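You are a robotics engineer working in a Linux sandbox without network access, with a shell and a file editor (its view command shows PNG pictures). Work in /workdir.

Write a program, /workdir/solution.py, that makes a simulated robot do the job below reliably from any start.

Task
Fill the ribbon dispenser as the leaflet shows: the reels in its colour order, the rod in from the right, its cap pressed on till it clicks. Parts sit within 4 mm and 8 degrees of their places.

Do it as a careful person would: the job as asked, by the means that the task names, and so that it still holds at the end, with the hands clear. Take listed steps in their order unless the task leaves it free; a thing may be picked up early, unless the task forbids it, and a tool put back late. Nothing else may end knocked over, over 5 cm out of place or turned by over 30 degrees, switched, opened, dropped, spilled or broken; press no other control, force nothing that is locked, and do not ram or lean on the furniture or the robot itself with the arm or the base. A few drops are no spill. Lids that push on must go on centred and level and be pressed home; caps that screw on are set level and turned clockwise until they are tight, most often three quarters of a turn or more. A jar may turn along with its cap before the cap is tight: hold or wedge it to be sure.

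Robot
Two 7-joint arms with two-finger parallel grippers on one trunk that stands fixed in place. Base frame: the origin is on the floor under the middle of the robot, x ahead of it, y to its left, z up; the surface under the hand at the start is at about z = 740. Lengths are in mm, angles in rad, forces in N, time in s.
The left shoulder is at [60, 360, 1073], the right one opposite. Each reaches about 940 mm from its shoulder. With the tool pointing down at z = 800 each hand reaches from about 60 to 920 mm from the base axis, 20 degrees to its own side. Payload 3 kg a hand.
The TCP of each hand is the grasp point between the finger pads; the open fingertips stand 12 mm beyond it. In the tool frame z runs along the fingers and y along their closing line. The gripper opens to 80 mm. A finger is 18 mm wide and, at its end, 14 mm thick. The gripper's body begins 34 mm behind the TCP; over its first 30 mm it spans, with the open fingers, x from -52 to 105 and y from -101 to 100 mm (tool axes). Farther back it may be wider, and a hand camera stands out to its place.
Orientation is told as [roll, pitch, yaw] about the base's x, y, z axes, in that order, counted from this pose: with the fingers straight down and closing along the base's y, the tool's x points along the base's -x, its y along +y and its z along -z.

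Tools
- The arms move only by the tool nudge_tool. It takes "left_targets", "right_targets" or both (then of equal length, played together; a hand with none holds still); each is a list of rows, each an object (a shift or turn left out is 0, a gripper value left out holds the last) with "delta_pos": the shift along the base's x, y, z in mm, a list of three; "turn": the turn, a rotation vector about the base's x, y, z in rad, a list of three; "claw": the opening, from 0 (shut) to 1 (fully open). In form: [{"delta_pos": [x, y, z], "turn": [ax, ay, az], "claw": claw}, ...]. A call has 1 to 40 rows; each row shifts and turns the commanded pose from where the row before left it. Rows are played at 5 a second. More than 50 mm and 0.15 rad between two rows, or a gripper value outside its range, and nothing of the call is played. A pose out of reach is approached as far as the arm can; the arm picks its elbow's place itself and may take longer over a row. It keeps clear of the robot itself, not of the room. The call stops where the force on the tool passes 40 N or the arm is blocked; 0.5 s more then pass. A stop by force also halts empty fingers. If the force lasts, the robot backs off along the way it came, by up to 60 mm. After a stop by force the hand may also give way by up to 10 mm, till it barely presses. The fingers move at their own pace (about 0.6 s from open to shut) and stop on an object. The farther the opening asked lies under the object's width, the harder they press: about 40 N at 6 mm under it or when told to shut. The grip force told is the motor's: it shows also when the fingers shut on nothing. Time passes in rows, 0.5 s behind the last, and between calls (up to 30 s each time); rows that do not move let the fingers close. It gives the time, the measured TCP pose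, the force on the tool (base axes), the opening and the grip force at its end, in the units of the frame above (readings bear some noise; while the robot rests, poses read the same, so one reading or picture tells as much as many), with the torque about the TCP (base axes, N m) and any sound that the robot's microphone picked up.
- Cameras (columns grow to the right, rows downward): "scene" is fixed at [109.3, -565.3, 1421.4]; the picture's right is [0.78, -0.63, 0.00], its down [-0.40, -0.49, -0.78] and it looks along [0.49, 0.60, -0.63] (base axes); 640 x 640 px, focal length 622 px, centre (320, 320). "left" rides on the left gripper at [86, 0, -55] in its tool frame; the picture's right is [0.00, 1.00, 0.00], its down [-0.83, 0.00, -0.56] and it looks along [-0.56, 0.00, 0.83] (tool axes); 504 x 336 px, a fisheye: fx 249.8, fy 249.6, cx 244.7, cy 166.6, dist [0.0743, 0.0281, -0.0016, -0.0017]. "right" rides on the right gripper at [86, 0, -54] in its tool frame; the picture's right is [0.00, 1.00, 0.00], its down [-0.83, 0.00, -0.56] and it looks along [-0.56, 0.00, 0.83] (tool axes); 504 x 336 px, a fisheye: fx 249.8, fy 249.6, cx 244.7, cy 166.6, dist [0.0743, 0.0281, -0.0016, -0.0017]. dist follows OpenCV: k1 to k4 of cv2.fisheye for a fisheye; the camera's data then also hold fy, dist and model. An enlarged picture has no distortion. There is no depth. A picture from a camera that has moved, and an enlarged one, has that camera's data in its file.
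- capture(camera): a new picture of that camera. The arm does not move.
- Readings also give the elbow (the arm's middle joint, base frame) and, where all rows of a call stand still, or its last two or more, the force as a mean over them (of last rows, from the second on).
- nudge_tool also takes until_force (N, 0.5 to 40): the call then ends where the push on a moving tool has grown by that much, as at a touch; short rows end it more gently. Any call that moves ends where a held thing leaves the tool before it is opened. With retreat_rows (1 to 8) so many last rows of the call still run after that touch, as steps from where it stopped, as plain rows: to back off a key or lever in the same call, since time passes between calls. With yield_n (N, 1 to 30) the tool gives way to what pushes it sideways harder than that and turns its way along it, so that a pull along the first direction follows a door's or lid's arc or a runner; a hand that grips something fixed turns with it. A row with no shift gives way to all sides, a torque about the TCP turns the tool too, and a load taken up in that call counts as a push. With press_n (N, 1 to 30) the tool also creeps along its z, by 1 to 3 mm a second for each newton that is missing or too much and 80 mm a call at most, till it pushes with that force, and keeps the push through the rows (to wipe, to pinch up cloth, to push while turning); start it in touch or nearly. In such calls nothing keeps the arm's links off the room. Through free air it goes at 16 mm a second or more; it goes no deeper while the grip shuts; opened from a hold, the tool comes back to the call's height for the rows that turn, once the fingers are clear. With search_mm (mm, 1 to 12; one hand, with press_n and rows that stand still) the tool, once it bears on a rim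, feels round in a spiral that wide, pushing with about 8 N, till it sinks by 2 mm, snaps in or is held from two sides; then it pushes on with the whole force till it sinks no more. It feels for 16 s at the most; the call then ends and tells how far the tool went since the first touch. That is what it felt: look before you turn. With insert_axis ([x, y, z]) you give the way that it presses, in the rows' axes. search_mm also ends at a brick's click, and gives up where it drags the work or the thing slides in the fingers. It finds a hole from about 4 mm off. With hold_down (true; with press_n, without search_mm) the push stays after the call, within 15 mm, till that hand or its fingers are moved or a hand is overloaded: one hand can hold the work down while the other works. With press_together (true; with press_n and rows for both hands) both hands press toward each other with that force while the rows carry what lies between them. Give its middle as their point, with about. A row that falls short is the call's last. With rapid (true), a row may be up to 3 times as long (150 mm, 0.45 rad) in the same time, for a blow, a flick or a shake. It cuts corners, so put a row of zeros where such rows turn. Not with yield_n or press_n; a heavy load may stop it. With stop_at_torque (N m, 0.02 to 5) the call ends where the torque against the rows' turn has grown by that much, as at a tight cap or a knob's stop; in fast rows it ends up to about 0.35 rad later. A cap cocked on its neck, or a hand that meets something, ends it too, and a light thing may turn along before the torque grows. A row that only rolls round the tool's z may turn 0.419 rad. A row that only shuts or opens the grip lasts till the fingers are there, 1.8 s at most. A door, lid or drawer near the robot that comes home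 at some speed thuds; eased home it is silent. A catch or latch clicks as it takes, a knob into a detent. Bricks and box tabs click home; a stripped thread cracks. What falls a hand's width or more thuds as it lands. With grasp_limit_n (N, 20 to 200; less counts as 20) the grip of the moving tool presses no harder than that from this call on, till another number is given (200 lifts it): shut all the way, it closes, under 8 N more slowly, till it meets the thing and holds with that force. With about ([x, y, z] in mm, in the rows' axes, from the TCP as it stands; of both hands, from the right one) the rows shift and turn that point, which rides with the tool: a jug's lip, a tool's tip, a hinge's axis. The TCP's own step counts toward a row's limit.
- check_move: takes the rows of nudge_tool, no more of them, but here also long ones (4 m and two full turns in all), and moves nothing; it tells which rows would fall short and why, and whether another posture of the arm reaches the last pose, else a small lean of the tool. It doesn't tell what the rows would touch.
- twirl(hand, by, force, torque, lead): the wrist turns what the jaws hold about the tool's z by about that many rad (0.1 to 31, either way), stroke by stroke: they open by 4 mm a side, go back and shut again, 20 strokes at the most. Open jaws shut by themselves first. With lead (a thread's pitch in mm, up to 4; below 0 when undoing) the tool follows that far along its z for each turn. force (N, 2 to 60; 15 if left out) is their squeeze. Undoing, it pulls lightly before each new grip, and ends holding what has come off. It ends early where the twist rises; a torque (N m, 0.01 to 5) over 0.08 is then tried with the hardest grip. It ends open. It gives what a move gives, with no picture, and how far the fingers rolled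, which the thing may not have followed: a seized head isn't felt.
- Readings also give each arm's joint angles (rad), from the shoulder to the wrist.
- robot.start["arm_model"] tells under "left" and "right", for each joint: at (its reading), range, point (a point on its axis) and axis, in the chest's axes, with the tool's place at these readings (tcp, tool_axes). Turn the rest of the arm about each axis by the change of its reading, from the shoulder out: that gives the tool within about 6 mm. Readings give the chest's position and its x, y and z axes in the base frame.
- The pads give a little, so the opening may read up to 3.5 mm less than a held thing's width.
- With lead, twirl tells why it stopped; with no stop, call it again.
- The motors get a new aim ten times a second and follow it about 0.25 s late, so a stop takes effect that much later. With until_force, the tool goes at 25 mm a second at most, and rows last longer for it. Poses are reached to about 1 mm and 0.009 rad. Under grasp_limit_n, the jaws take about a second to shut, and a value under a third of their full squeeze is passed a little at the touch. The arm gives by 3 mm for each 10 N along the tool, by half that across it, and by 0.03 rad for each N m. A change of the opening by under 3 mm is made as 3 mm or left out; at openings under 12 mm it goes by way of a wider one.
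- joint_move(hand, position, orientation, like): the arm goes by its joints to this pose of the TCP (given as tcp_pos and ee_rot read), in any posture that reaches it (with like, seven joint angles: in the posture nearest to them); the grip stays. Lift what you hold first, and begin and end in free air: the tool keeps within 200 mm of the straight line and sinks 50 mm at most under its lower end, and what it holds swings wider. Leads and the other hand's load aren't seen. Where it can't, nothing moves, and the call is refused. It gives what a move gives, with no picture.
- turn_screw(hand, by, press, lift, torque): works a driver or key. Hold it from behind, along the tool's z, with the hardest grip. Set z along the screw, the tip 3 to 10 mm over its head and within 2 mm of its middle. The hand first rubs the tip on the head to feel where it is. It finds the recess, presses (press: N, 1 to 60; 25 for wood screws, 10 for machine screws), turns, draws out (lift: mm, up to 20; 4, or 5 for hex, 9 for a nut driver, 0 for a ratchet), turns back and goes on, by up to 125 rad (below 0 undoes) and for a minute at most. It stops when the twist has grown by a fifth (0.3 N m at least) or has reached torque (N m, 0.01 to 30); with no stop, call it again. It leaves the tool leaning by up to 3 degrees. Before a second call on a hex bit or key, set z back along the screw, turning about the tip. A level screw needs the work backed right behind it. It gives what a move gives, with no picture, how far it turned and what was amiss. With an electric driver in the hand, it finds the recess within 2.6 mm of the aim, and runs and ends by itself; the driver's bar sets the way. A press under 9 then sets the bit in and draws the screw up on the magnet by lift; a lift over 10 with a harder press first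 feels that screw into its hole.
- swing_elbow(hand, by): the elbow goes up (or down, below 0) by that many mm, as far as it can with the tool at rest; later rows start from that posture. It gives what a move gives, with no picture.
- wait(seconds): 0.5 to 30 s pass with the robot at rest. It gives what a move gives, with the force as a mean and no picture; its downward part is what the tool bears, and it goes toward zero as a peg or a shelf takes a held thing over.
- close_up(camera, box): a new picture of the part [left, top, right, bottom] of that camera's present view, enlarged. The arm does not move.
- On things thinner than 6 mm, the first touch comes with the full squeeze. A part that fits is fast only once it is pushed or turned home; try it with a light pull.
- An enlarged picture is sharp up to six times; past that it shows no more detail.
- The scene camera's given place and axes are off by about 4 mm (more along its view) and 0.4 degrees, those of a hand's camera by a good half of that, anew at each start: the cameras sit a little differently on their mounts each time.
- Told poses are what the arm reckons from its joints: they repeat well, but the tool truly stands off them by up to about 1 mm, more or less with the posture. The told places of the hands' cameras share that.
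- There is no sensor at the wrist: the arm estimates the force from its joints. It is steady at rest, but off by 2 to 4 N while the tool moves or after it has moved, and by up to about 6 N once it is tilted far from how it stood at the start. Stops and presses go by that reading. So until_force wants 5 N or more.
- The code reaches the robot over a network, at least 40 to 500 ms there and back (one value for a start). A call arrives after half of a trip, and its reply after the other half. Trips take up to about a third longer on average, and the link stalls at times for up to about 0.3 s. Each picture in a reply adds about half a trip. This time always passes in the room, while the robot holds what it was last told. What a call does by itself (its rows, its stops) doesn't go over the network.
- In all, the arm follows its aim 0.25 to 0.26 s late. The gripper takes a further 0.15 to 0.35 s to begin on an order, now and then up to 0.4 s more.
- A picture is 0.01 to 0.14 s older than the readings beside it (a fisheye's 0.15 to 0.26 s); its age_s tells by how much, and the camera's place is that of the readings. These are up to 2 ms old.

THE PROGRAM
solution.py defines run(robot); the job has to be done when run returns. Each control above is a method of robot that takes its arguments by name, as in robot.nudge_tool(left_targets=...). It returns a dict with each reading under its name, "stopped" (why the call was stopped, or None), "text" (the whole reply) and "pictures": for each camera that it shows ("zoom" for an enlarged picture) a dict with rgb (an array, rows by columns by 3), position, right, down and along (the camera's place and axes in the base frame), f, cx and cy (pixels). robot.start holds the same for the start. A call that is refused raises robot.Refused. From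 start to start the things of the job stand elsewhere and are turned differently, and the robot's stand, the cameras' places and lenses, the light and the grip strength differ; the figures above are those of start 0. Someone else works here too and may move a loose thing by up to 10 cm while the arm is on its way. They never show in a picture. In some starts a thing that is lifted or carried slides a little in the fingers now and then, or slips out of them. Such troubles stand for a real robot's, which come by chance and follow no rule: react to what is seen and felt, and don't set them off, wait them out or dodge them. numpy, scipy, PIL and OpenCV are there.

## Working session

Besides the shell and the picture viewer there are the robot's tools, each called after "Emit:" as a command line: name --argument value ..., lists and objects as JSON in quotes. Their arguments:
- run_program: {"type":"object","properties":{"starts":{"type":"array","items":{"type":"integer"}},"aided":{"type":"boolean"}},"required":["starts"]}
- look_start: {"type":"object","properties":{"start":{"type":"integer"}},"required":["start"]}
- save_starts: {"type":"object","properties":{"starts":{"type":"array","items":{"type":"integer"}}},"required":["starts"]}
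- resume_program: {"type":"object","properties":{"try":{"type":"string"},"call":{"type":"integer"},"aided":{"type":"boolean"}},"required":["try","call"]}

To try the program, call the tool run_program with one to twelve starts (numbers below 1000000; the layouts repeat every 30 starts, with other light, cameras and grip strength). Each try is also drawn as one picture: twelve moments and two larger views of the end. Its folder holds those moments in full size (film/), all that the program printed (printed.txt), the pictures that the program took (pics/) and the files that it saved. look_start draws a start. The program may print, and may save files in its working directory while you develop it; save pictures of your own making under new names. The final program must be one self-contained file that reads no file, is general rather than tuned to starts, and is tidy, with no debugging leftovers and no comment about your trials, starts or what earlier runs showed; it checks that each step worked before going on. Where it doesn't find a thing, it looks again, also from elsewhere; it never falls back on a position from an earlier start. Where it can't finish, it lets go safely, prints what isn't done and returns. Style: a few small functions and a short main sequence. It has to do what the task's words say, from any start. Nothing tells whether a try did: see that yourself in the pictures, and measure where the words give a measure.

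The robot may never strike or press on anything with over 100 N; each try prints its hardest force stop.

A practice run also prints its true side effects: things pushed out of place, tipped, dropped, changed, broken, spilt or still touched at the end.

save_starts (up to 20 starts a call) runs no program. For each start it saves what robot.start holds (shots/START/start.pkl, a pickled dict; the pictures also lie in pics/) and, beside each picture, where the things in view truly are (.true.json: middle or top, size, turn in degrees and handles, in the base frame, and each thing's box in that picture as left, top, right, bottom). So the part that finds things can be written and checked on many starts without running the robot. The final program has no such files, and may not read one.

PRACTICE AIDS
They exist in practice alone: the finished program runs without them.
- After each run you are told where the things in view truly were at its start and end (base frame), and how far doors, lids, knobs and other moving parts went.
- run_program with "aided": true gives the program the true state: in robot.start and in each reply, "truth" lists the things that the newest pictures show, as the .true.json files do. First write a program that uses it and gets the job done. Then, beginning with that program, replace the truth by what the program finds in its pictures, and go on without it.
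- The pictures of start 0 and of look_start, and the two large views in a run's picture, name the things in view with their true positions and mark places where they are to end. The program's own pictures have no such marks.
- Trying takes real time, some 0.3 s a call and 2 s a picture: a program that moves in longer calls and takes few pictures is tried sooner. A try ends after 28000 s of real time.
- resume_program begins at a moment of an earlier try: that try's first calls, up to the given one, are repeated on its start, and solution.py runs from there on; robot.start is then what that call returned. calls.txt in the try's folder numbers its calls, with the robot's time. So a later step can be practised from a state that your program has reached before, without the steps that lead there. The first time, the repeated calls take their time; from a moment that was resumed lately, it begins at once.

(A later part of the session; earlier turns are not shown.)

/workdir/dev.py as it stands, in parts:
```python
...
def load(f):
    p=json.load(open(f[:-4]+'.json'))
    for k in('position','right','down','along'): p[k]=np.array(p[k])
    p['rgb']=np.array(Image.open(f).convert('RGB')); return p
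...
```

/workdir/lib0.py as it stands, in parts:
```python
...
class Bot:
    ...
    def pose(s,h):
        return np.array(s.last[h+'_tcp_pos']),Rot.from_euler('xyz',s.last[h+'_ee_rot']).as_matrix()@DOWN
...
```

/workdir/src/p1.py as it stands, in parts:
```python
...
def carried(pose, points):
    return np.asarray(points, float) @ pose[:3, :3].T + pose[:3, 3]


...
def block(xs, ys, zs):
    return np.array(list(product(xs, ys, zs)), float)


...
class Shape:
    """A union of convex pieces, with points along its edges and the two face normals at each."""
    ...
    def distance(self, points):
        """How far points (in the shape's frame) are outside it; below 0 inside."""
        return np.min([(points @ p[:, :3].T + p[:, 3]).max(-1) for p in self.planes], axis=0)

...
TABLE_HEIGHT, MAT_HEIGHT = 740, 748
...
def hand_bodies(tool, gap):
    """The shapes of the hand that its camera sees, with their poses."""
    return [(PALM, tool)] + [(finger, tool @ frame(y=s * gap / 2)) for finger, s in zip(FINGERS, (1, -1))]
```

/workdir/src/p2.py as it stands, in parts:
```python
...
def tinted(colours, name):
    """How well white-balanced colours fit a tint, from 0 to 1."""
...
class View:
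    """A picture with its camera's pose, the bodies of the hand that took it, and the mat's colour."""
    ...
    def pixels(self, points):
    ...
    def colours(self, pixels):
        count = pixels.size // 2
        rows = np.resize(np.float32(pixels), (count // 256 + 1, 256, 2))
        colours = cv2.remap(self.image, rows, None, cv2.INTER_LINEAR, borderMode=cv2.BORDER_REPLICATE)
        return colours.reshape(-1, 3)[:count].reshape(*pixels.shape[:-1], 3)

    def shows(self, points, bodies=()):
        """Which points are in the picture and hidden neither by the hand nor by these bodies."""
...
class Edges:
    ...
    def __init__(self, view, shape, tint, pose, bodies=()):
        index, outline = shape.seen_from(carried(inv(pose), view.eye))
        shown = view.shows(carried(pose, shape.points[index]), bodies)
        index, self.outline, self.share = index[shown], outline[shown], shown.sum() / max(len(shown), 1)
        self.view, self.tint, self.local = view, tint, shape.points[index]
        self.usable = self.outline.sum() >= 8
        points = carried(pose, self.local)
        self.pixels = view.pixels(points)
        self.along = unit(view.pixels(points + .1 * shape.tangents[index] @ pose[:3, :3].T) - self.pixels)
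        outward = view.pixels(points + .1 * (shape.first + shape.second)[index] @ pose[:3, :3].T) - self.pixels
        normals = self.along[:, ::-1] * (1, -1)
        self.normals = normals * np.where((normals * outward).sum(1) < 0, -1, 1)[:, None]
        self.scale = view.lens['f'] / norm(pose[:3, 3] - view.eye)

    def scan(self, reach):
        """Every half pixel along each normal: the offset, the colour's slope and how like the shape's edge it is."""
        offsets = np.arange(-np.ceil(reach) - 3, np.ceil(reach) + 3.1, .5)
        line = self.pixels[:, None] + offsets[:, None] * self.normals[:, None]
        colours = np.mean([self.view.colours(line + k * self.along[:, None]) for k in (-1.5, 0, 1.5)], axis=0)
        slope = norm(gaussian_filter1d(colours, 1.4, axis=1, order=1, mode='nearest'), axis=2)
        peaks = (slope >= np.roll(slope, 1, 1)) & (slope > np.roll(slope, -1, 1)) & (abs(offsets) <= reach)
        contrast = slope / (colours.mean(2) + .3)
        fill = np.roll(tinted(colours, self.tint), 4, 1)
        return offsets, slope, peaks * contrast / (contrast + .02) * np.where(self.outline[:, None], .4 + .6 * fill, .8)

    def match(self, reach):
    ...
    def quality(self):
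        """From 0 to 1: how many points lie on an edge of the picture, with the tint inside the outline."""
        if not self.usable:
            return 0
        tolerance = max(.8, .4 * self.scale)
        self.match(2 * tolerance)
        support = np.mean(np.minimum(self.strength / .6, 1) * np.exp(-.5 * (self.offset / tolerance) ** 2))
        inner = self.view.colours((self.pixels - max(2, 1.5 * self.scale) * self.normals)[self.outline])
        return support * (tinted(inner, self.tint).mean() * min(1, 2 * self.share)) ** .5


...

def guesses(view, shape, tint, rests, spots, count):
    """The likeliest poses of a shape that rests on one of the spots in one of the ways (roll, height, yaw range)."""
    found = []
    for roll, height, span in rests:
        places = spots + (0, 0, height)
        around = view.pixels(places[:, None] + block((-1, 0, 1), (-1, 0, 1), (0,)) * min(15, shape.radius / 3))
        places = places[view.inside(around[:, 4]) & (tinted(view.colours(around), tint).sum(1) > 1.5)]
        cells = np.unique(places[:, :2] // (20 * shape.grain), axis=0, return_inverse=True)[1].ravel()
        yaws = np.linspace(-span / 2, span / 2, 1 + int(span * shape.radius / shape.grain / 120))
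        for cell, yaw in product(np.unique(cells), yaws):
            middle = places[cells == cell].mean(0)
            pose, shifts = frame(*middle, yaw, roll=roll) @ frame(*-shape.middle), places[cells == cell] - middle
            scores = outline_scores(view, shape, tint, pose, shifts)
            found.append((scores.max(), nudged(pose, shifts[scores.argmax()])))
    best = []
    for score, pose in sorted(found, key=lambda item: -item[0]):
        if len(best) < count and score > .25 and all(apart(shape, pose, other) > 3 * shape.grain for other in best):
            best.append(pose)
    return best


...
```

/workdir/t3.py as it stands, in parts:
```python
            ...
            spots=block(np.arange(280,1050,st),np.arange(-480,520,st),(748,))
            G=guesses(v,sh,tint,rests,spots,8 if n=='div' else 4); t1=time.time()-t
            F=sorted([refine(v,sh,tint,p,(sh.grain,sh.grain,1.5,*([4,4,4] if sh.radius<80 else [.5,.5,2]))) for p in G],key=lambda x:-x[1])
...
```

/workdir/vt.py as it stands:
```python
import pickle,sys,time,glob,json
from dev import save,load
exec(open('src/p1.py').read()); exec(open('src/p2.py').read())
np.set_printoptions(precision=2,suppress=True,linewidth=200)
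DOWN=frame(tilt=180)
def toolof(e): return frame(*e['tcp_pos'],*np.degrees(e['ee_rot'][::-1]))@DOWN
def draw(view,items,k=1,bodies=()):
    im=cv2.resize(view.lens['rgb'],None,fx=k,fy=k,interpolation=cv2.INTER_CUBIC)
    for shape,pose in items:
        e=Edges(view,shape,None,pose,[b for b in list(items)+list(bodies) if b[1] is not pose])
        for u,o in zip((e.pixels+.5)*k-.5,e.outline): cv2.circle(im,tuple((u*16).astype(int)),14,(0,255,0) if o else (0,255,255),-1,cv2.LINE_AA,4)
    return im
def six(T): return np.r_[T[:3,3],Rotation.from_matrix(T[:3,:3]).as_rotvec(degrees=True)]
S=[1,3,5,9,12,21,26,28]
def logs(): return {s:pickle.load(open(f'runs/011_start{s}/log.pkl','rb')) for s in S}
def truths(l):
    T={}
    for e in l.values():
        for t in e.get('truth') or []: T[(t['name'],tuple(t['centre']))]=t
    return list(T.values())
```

View /workdir/v/m.png

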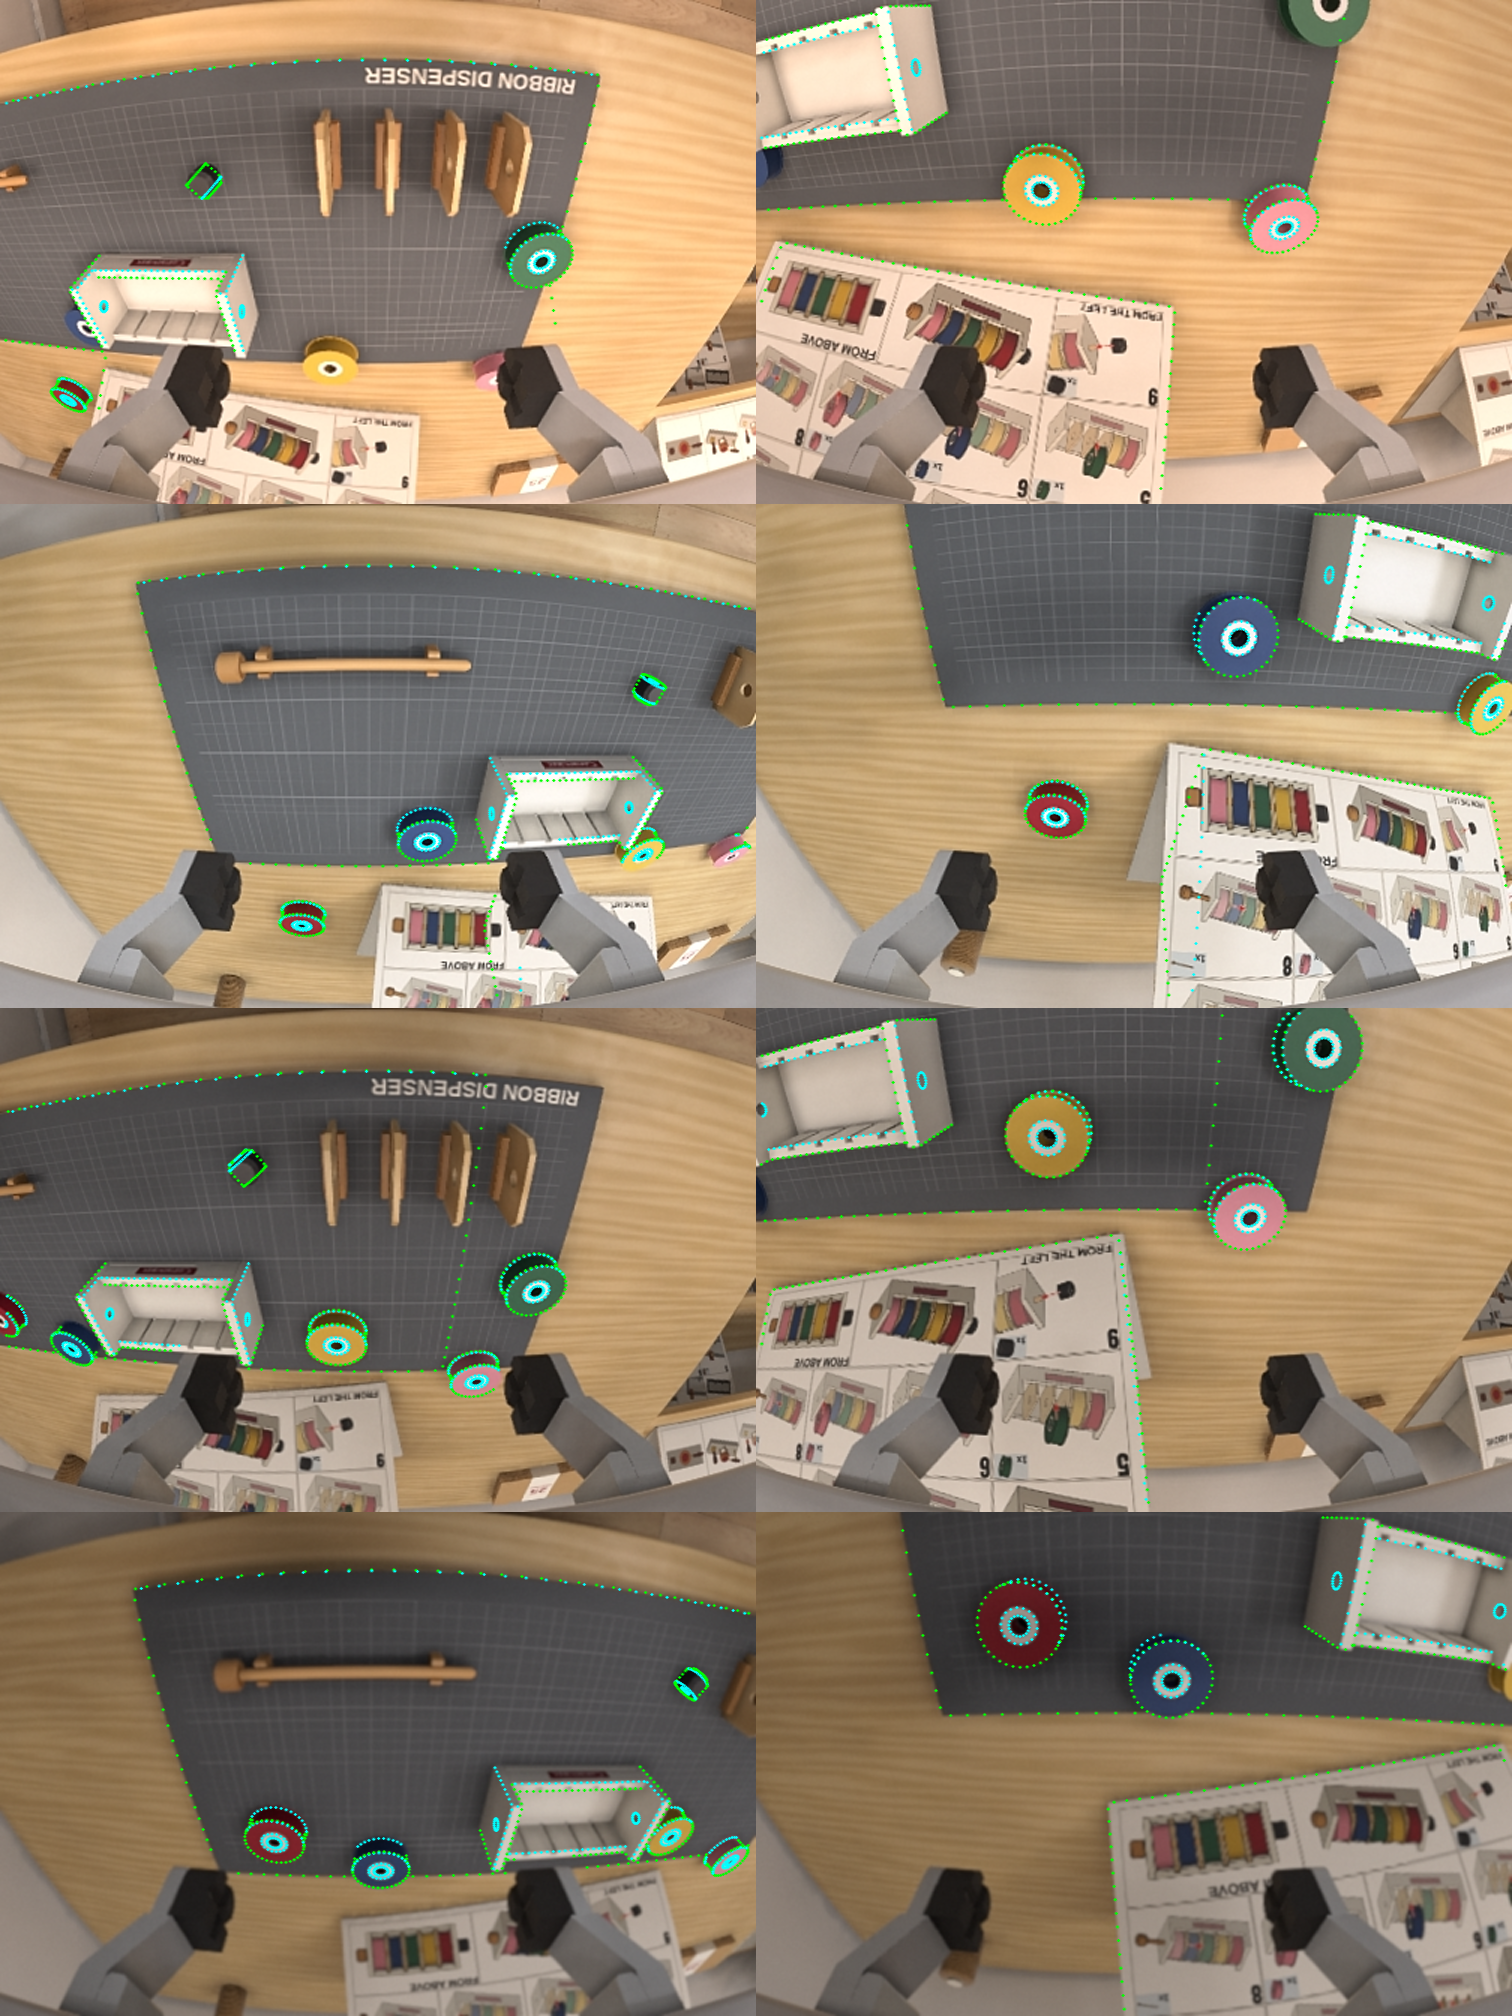

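```bash
cd /workdir && python3 - <<'E'
s=open('src/p2.py').read()
s=s.replace('''        offsets = np.arange(-np.ceil(reach) - 3, np.ceil(reach) + 3.1, .5)
''','''        offsets = np.arange(-np.ceil(reach) - self.side, np.ceil(reach) + self.side + .1, .5)
''')
s=s.replace('''        contrast = slope / (colours.mean(2) + .3)
        fill = np.roll(tinted(colours, self.tint), 4, 1)
        return offsets, slope, peaks * contrast / (contrast + .02) * np.where(self.outline[:, None], .4 + .6 * fill, .8)
''','''        inner, outer = np.roll(colours, 2 * self.side, 1), np.roll(colours, -2 * self.side, 1)
        contrast = np.minimum(10 * slope, norm(inner - outer, axis=2)) / (colours.mean(2) + .3)
        fill = np.where(self.outline[:, None], .4 + .6 * tinted(inner, self.tint), .8)
        return offsets, slope, peaks * fill * contrast / (contrast + .12)
''')
s=s.replace('''        self.scale = view.lens['f'] / norm(pose[:3, 3] - view.eye)
''','''        self.scale = view.lens['f'] / norm(carried(pose, shape.middle) - view.eye)
        self.side = max(2, round(shape.grain * self.scale / 4))
''')
s=s.replace("def guesses(view, shape, tint, rests, spots, count):","def guesses(view, shape, tint, rests, spots, bodies, count=5):")
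s=s.replace('''> 1.5)]
''','''> 1.5)]
        places = places[view.shows(places + (0, 0, height), bodies)]
''')
s=s.replace("self.pixels - max(2, 1.5 * self.scale) * self.normals","self.pixels - 1.5 * self.side * self.normals")
open('src/p2.py','w').write(s)
s=open('t3.py').read()
s=s.replace("spots,8 if","spots,[],8 if")
open('t3.py','w').write(s)
E
python3 t3.py 1,3,5,9,12,21,26,28 front_left,front_right,first_left mat | cut -c1-70 | paste - - - ; python3 t3.py 1,3,5,9,12,21,26,28 leaf_left,leaf_right,back_right leaf| cut -c1-60 | paste - - -; python3 t3.py 9,28 front_left,front_right div,rod
```

```text
1 front_left mat 0.0s 0.72[9] 0.68[97] 0.38[218] 0.38[219]	1 front_right mat 0.0s 0.73[9] 0.72[9] 0.47[186] 0.45[165]	1 first_left mat 0.1s 0.46[8] 0.46[8] 0.41[197] 0.40[167]
3 front_left mat 0.0s 0.79[8] 0.79[8] 0.53[94] 0.18[26]	3 front_right mat 0.0s 0.81[9] 0.74[98] 0.73[151] 0.47[246]	3 first_left mat 0.1s 0.35[9] 0.35[9] 0.22[98] 0.15[23]
5 front_left mat 0.0s 0.64[8] 0.64[8] 0.55[102] 0.55[78]	5 front_right mat 0.0s 0.64[8] 0.63[8] 0.56[204] 0.41[72]	5 first_left mat 0.1s 0.71[8] 0.71[8] 0.47[78] 0.24[24]
9 front_left mat 0.0s 0.81[8] 0.81[8] 0.50[92] 0.49[93]	9 front_right mat 0.0s 0.82[9] 0.82[9] 0.69[121] 0.49[204]	9 first_left mat 0.0s 0.58[8] 0.57[8] 0.55[51] 0.49[224]
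12 front_left mat 0.0s 0.67[8] 0.67[9] 0.61[102] 0.38[219]	12 front_right mat 0.1s 0.68[8] 0.68[8] 0.59[99] 0.39[228]	12 first_left mat 0.0s 0.39[8] 0.39[8] 0.23[104] 0.17[25]
21 front_left mat 0.0s 0.65[8] 0.49[199] 0.38[117] 0.33[164]	21 front_right mat 0.0s 0.74[9] 0.74[9] 0.64[122] 0.44[182]	21 first_left mat 0.0s 0.56[8] 0.49[227] 0.46[77] 0.45[8]
26 front_left mat 0.0s 0.70[9] 0.70[9] 0.68[79] 0.40[227]	26 front_right mat 0.0s 0.80[9] 0.79[9] 0.68[252] 0.49[77]	26 first_left mat 0.1s 0.58[9] 0.57[9] 0.57[9] 0.41[87]
28 front_left mat 0.1s 0.77[87] 0.76[9] 0.72[169] 0.42[151]	28 front_right mat 0.0s 0.73[8] 0.73[8] 0.59[143] 0.40[187]	28 first_left mat 0.0s 0.70[8] 0.70[8] 0.70[8] 0.35[140]
1 leaf_left leaf 0.2s 0.64[9] 0.56[23] 0.45[167] 0.45[92]	1 leaf_right leaf 0.2s 0.67[8] 0.61[14] 0.46[94] 0.41[118]	1 back_right leaf 0.0s 0.23[318] 0.20[308] 0.15[332] 0.12[25
3 leaf_left leaf 0.1s 0.85[7] 0.52[30] 0.50[22] 0.46[35]	3 leaf_right leaf 0.2s 0.84[4] 0.83[4] 0.53[31] 0.52[30]	3 back_right leaf 0.0s 0.19[311] 0.17[314] 0.10[337]
5 leaf_left leaf 0.2s 0.74[13] 0.68[10] 0.51[203] 0.46[48]	5 leaf_right leaf 0.2s 0.76[10] 0.58[178] 0.52[166] 0.47[119	5 back_right leaf 0.0s 0.21[304] 0.19[334] 0.18[261] 0.17[32
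9 leaf_left leaf 0.2s 0.73[8] 0.73[8] 0.37[115] 0.37[131]	9 leaf_right leaf 0.2s 0.72[6] 0.72[7] 0.61[22] 0.41[113]	9 back_right leaf 0.0s 0.19[280] 0.17[302] 0.17[350] 0.12[36
12 leaf_left leaf 0.2s 0.63[9] 0.55[49] 0.52[17] 0.44[62]	12 leaf_right leaf 0.2s 0.78[10] 0.74[4] 0.56[167] 0.54[37]	12 back_right leaf 0.0s 0.19[373] 0.15[372]
21 leaf_left leaf 0.2s 0.83[6] 0.83[6] 0.45[199] 0.41[74]	21 leaf_right leaf 0.2s 0.83[5] 0.79[8] 0.43[96] 0.42[71]	21 back_right leaf 0.0s 0.19[348] 0.18[333] 0.16[272] 0.13[3
26 leaf_left leaf 0.1s 0.83[9] 0.56[22] 0.53[27] 0.48[54]	26 leaf_right leaf 0.2s 0.82[7] 0.80[1] 0.67[4] 0.44[69]	26 back_right leaf 0.0s 0.16[276]
28 leaf_left leaf 0.2s 0.83[11] 0.64[11] 0.50[77] 0.46[62]	28 leaf_right leaf 0.2s 0.67[9] 0.51[63] 0.47[58] 0.30[73]	28 back_right leaf 0.0s 0.14[360] 0.14[333]
9 front_left div 6.9s 0.88[103] 0.75[205] 0.71[1] 0.70[2] 0.65[561] 0.64[559] 0.61[559] 0.60[154] | rod 15.3s 0.48[292] 0.48[794] 0.48[802] 0.38[195]
9 front_right div 6.6s 0.84[243] 0.80[322] 0.66[400] 0.65[349] 0.51[558] 0.50[562] 0.49[556] 0.49[450] | rod 15.1s 0.82[1] 0.82[1] 0.43[797] 0.43[3]
28 front_left div 8.1s 0.85[1] 0.82[2] 0.82[107] 0.65[4] 0.57[562] 0.50[184] 0.49[185] 0.46[185] | rod 16.4s 0.45[433] 0.42[396] 0.41[392] 0.37[403]
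28 front_right div 6.7s 0.70[194] 0.65[165] 0.55[221] 0.51[195] 0.50[195] 0.49[191] 0.47[447] 0.44[359] | rod 22.3s 0.78[1] 0.78[1] 0.44[2] 0.43[2]
```

```bash
cd /workdir && cat >> src/p2.py <<'E'


def mat_in(views):
    """The mat as a shape: the rectangle round the largest grey patch at its height."""
    grid = block(np.arange(150, 1050, 5), np.arange(-650, 650, 5), (MAT_HEIGHT,))
    shown = np.array([view.shows(grid) for view in views])
    grey = shown * np.array([tinted(view.colours(view.pixels(grid)), 'grey') for view in views])
    mask = np.uint8(grey.sum(0) > .6 * shown.sum(0)).reshape(180, -1)
    labels = cv2.connectedComponents(cv2.morphologyEx(mask, cv2.MORPH_OPEN, np.ones((5, 5))))[1].ravel()
    patch = grid[labels == np.bincount(labels[labels > 0]).argmax()]
    corners = cv2.boxPoints(cv2.minAreaRect(np.float32(patch[:, :2])))
    return Shape([np.array([(x, y, z) for x, y in corners for z in (TABLE_HEIGHT, MAT_HEIGHT)])], spacing=15)
E
cat > t4.py <<'E'
from vt import *
L=logs(); M=pickle.load(open('mounts.pkl','rb')); MM={}
for s in S:
    l=L[s]; B=[t['centre'] for t in truths(l) if t['name']=='ribbon dispenser board'][0]
    vs=[View(l[n+h]['pic'],*M[s,h],hand_bodies(toolof(l[n+h]),80)) for n in('front_','back_') for h in('left','right')]
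    t=time.time(); m=mat_in(vs); MM[s]=m.corners; print(s,(m.corners[::2]-B)[:,:2].round().tolist(),round(time.time()-t,1))
    o=[]
    for h in('left','right'):
        im=l['first_'+h]['pic']['rgb'][:200].reshape(-1,3).astype(float); k=(im.max(1)-im.min(1))<.3*im.max(1)
        o.append(np.median(im[k],0)/M[s,h][1])
    print('   ',*o)
pickle.dump(MM,open('mats.pkl','wb'))
E
python3 t4.py
python3 - <<'E'
s=open('/workdir/t3.py').read()
s=s.replace("            G=guesses","            if n in('rod','div','cap'): spots=spots[Shape([pickle.load(open('mats.pkl','rb'))[s]],spacing=99).distance(spots)<1]\n            G=guesses")
open('/workdir/t3.py','w').write(s)
E
python3 t3.py 9,28,5,12 front_left,front_right div,rod,cap
```

```text
1 [[-145.0, -345.0], [145.0, -345.0], [145.0, 350.0], [-145.0, 350.0]] 0.3
    [1.1  1.09 1.08] [1.27 1.24 1.22]
3 [[-145.0, -345.0], [145.0, -345.0], [145.0, 345.0], [-145.0, 345.0]] 0.2
    [1.18 1.16 1.12] [1.17 1.11 1.04]
5 [[-150.0, -345.0], [145.0, -345.0], [145.0, 180.0], [-150.0, 180.0]] 0.1
    [1.13 1.12 1.1 ] [1.49 1.47 1.46]
9 [[-150.0, -345.0], [145.0, -345.0], [145.0, 345.0], [-150.0, 345.0]] 0.1
    [1.09 1.08 1.07] [1.17 1.15 1.14]
12 [[-150.0, 345.0], [-150.0, -350.0], [145.0, -350.0], [145.0, 345.0]] 0.2
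    [1.19 1.17 1.13] [1.16 1.13 1.1 ]
21 [[-150.0, -345.0], [145.0, -345.0], [145.0, 345.0], [-150.0, 345.0]] 0.1
    [1.09 1.08 1.07] [1.22 1.22 1.19]
26 [[-150.0, -345.0], [145.0, -345.0], [145.0, 345.0], [-150.0, 345.0]] 0.1
    [1.19 1.17 1.13] [1.07 1.05 1.  ]
28 [[-145.0, -345.0], [145.0, -345.0], [145.0, 345.0], [-145.0, 345.0]] 0.1
    [1.05 1.05 1.03] [1.02 1.02 1.01]
9 front_left div 1.4s 0.71[1] 0.71[2] 0.70[2] 0.58[1] 0.47[4] 0.42[31] 0.33[22] 0.28[21] | rod 4.6s 0.46[225] 0.45[230] 0.27[289] 0.24[467] | cap 1.2s 0.70[156] 0.61[2] 0.59[155] 0.55[3]
9 front_right div 2.6s 0.57[30] 0.49[27] 0.36[406] 0.34[315] 0.32[381] 0.31[403] 0.28[390] 0.27[407] | rod 4.7s 0.82[1] 0.82[1] 0.43[3] 0.38[179] | cap 0.7s 0.55[6] 0.54[4] 0.40[297] 0.36[191]
28 front_left div 2.6s 0.85[1] 0.82[2] 0.65[4] 0.50[184] 0.49[185] 0.46[185] 0.42[194] 0.32[24] | rod 5.0s 0.45[433] 0.42[396] 0.35[364] 0.32[230] | cap 1.5s 0.68[3] 0.57[123] 0.49[2] 0.33[85]
28 front_right div 2.1s 0.59[188] 0.53[192] 0.51[196] 0.51[195] 0.50[193] 0.50[195] 0.50[196] 0.49[191] | rod 7.9s 0.78[1] 0.78[1] 0.44[2] 0.43[2] | cap 0.7s 0.72[3] 0.53[4] 0.30[351] 0.29[423]
5 front_left div 1.3s 0.66[9] 0.66[10] 0.52[238] 0.47[245] 0.33[27] 0.32[21] 0.31[18] 0.29[21] | rod 4.8s 0.43[415] 0.29[396] 0.28[338] 0.24[326] | cap 0.6s 0.86[1] 0.64[240] 0.52[10] 0.30[242]
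5 front_right div 1.6s 0.67[236] 0.62[231] 0.51[230] 0.50[239] 0.36[405] 0.31[322] 0.30[406] 0.28[401] | rod 7.6s 0.74[2] 0.42[3] 0.41[3] 0.33[2] | cap 0.6s 0.69[140] 0.58[118] 0.50[4] 0.25[16]
12 front_left div 1.8s 0.87[1] 0.86[1] 0.84[2] 0.84[2] 0.76[1] 0.70[3] 0.55[198] 0.53[197] | rod 5.3s 0.27[529] 0.26[490] 0.26[376] 0.23[377] | cap 1.4s 0.73[96] 0.67[135] 0.65[128] 0.61[106]
12 front_right div 2.1s 0.49[212] 0.48[210] 0.47[212] 0.45[215] 0.39[312] 0.33[410] 0.32[410] 0.24[407] | rod 5.2s 0.80[2] 0.44[4] 0.43[4] 0.43[4] | cap 0.9s 0.55[437] 0.49[480] 0.48[333] 0.30[357]
```

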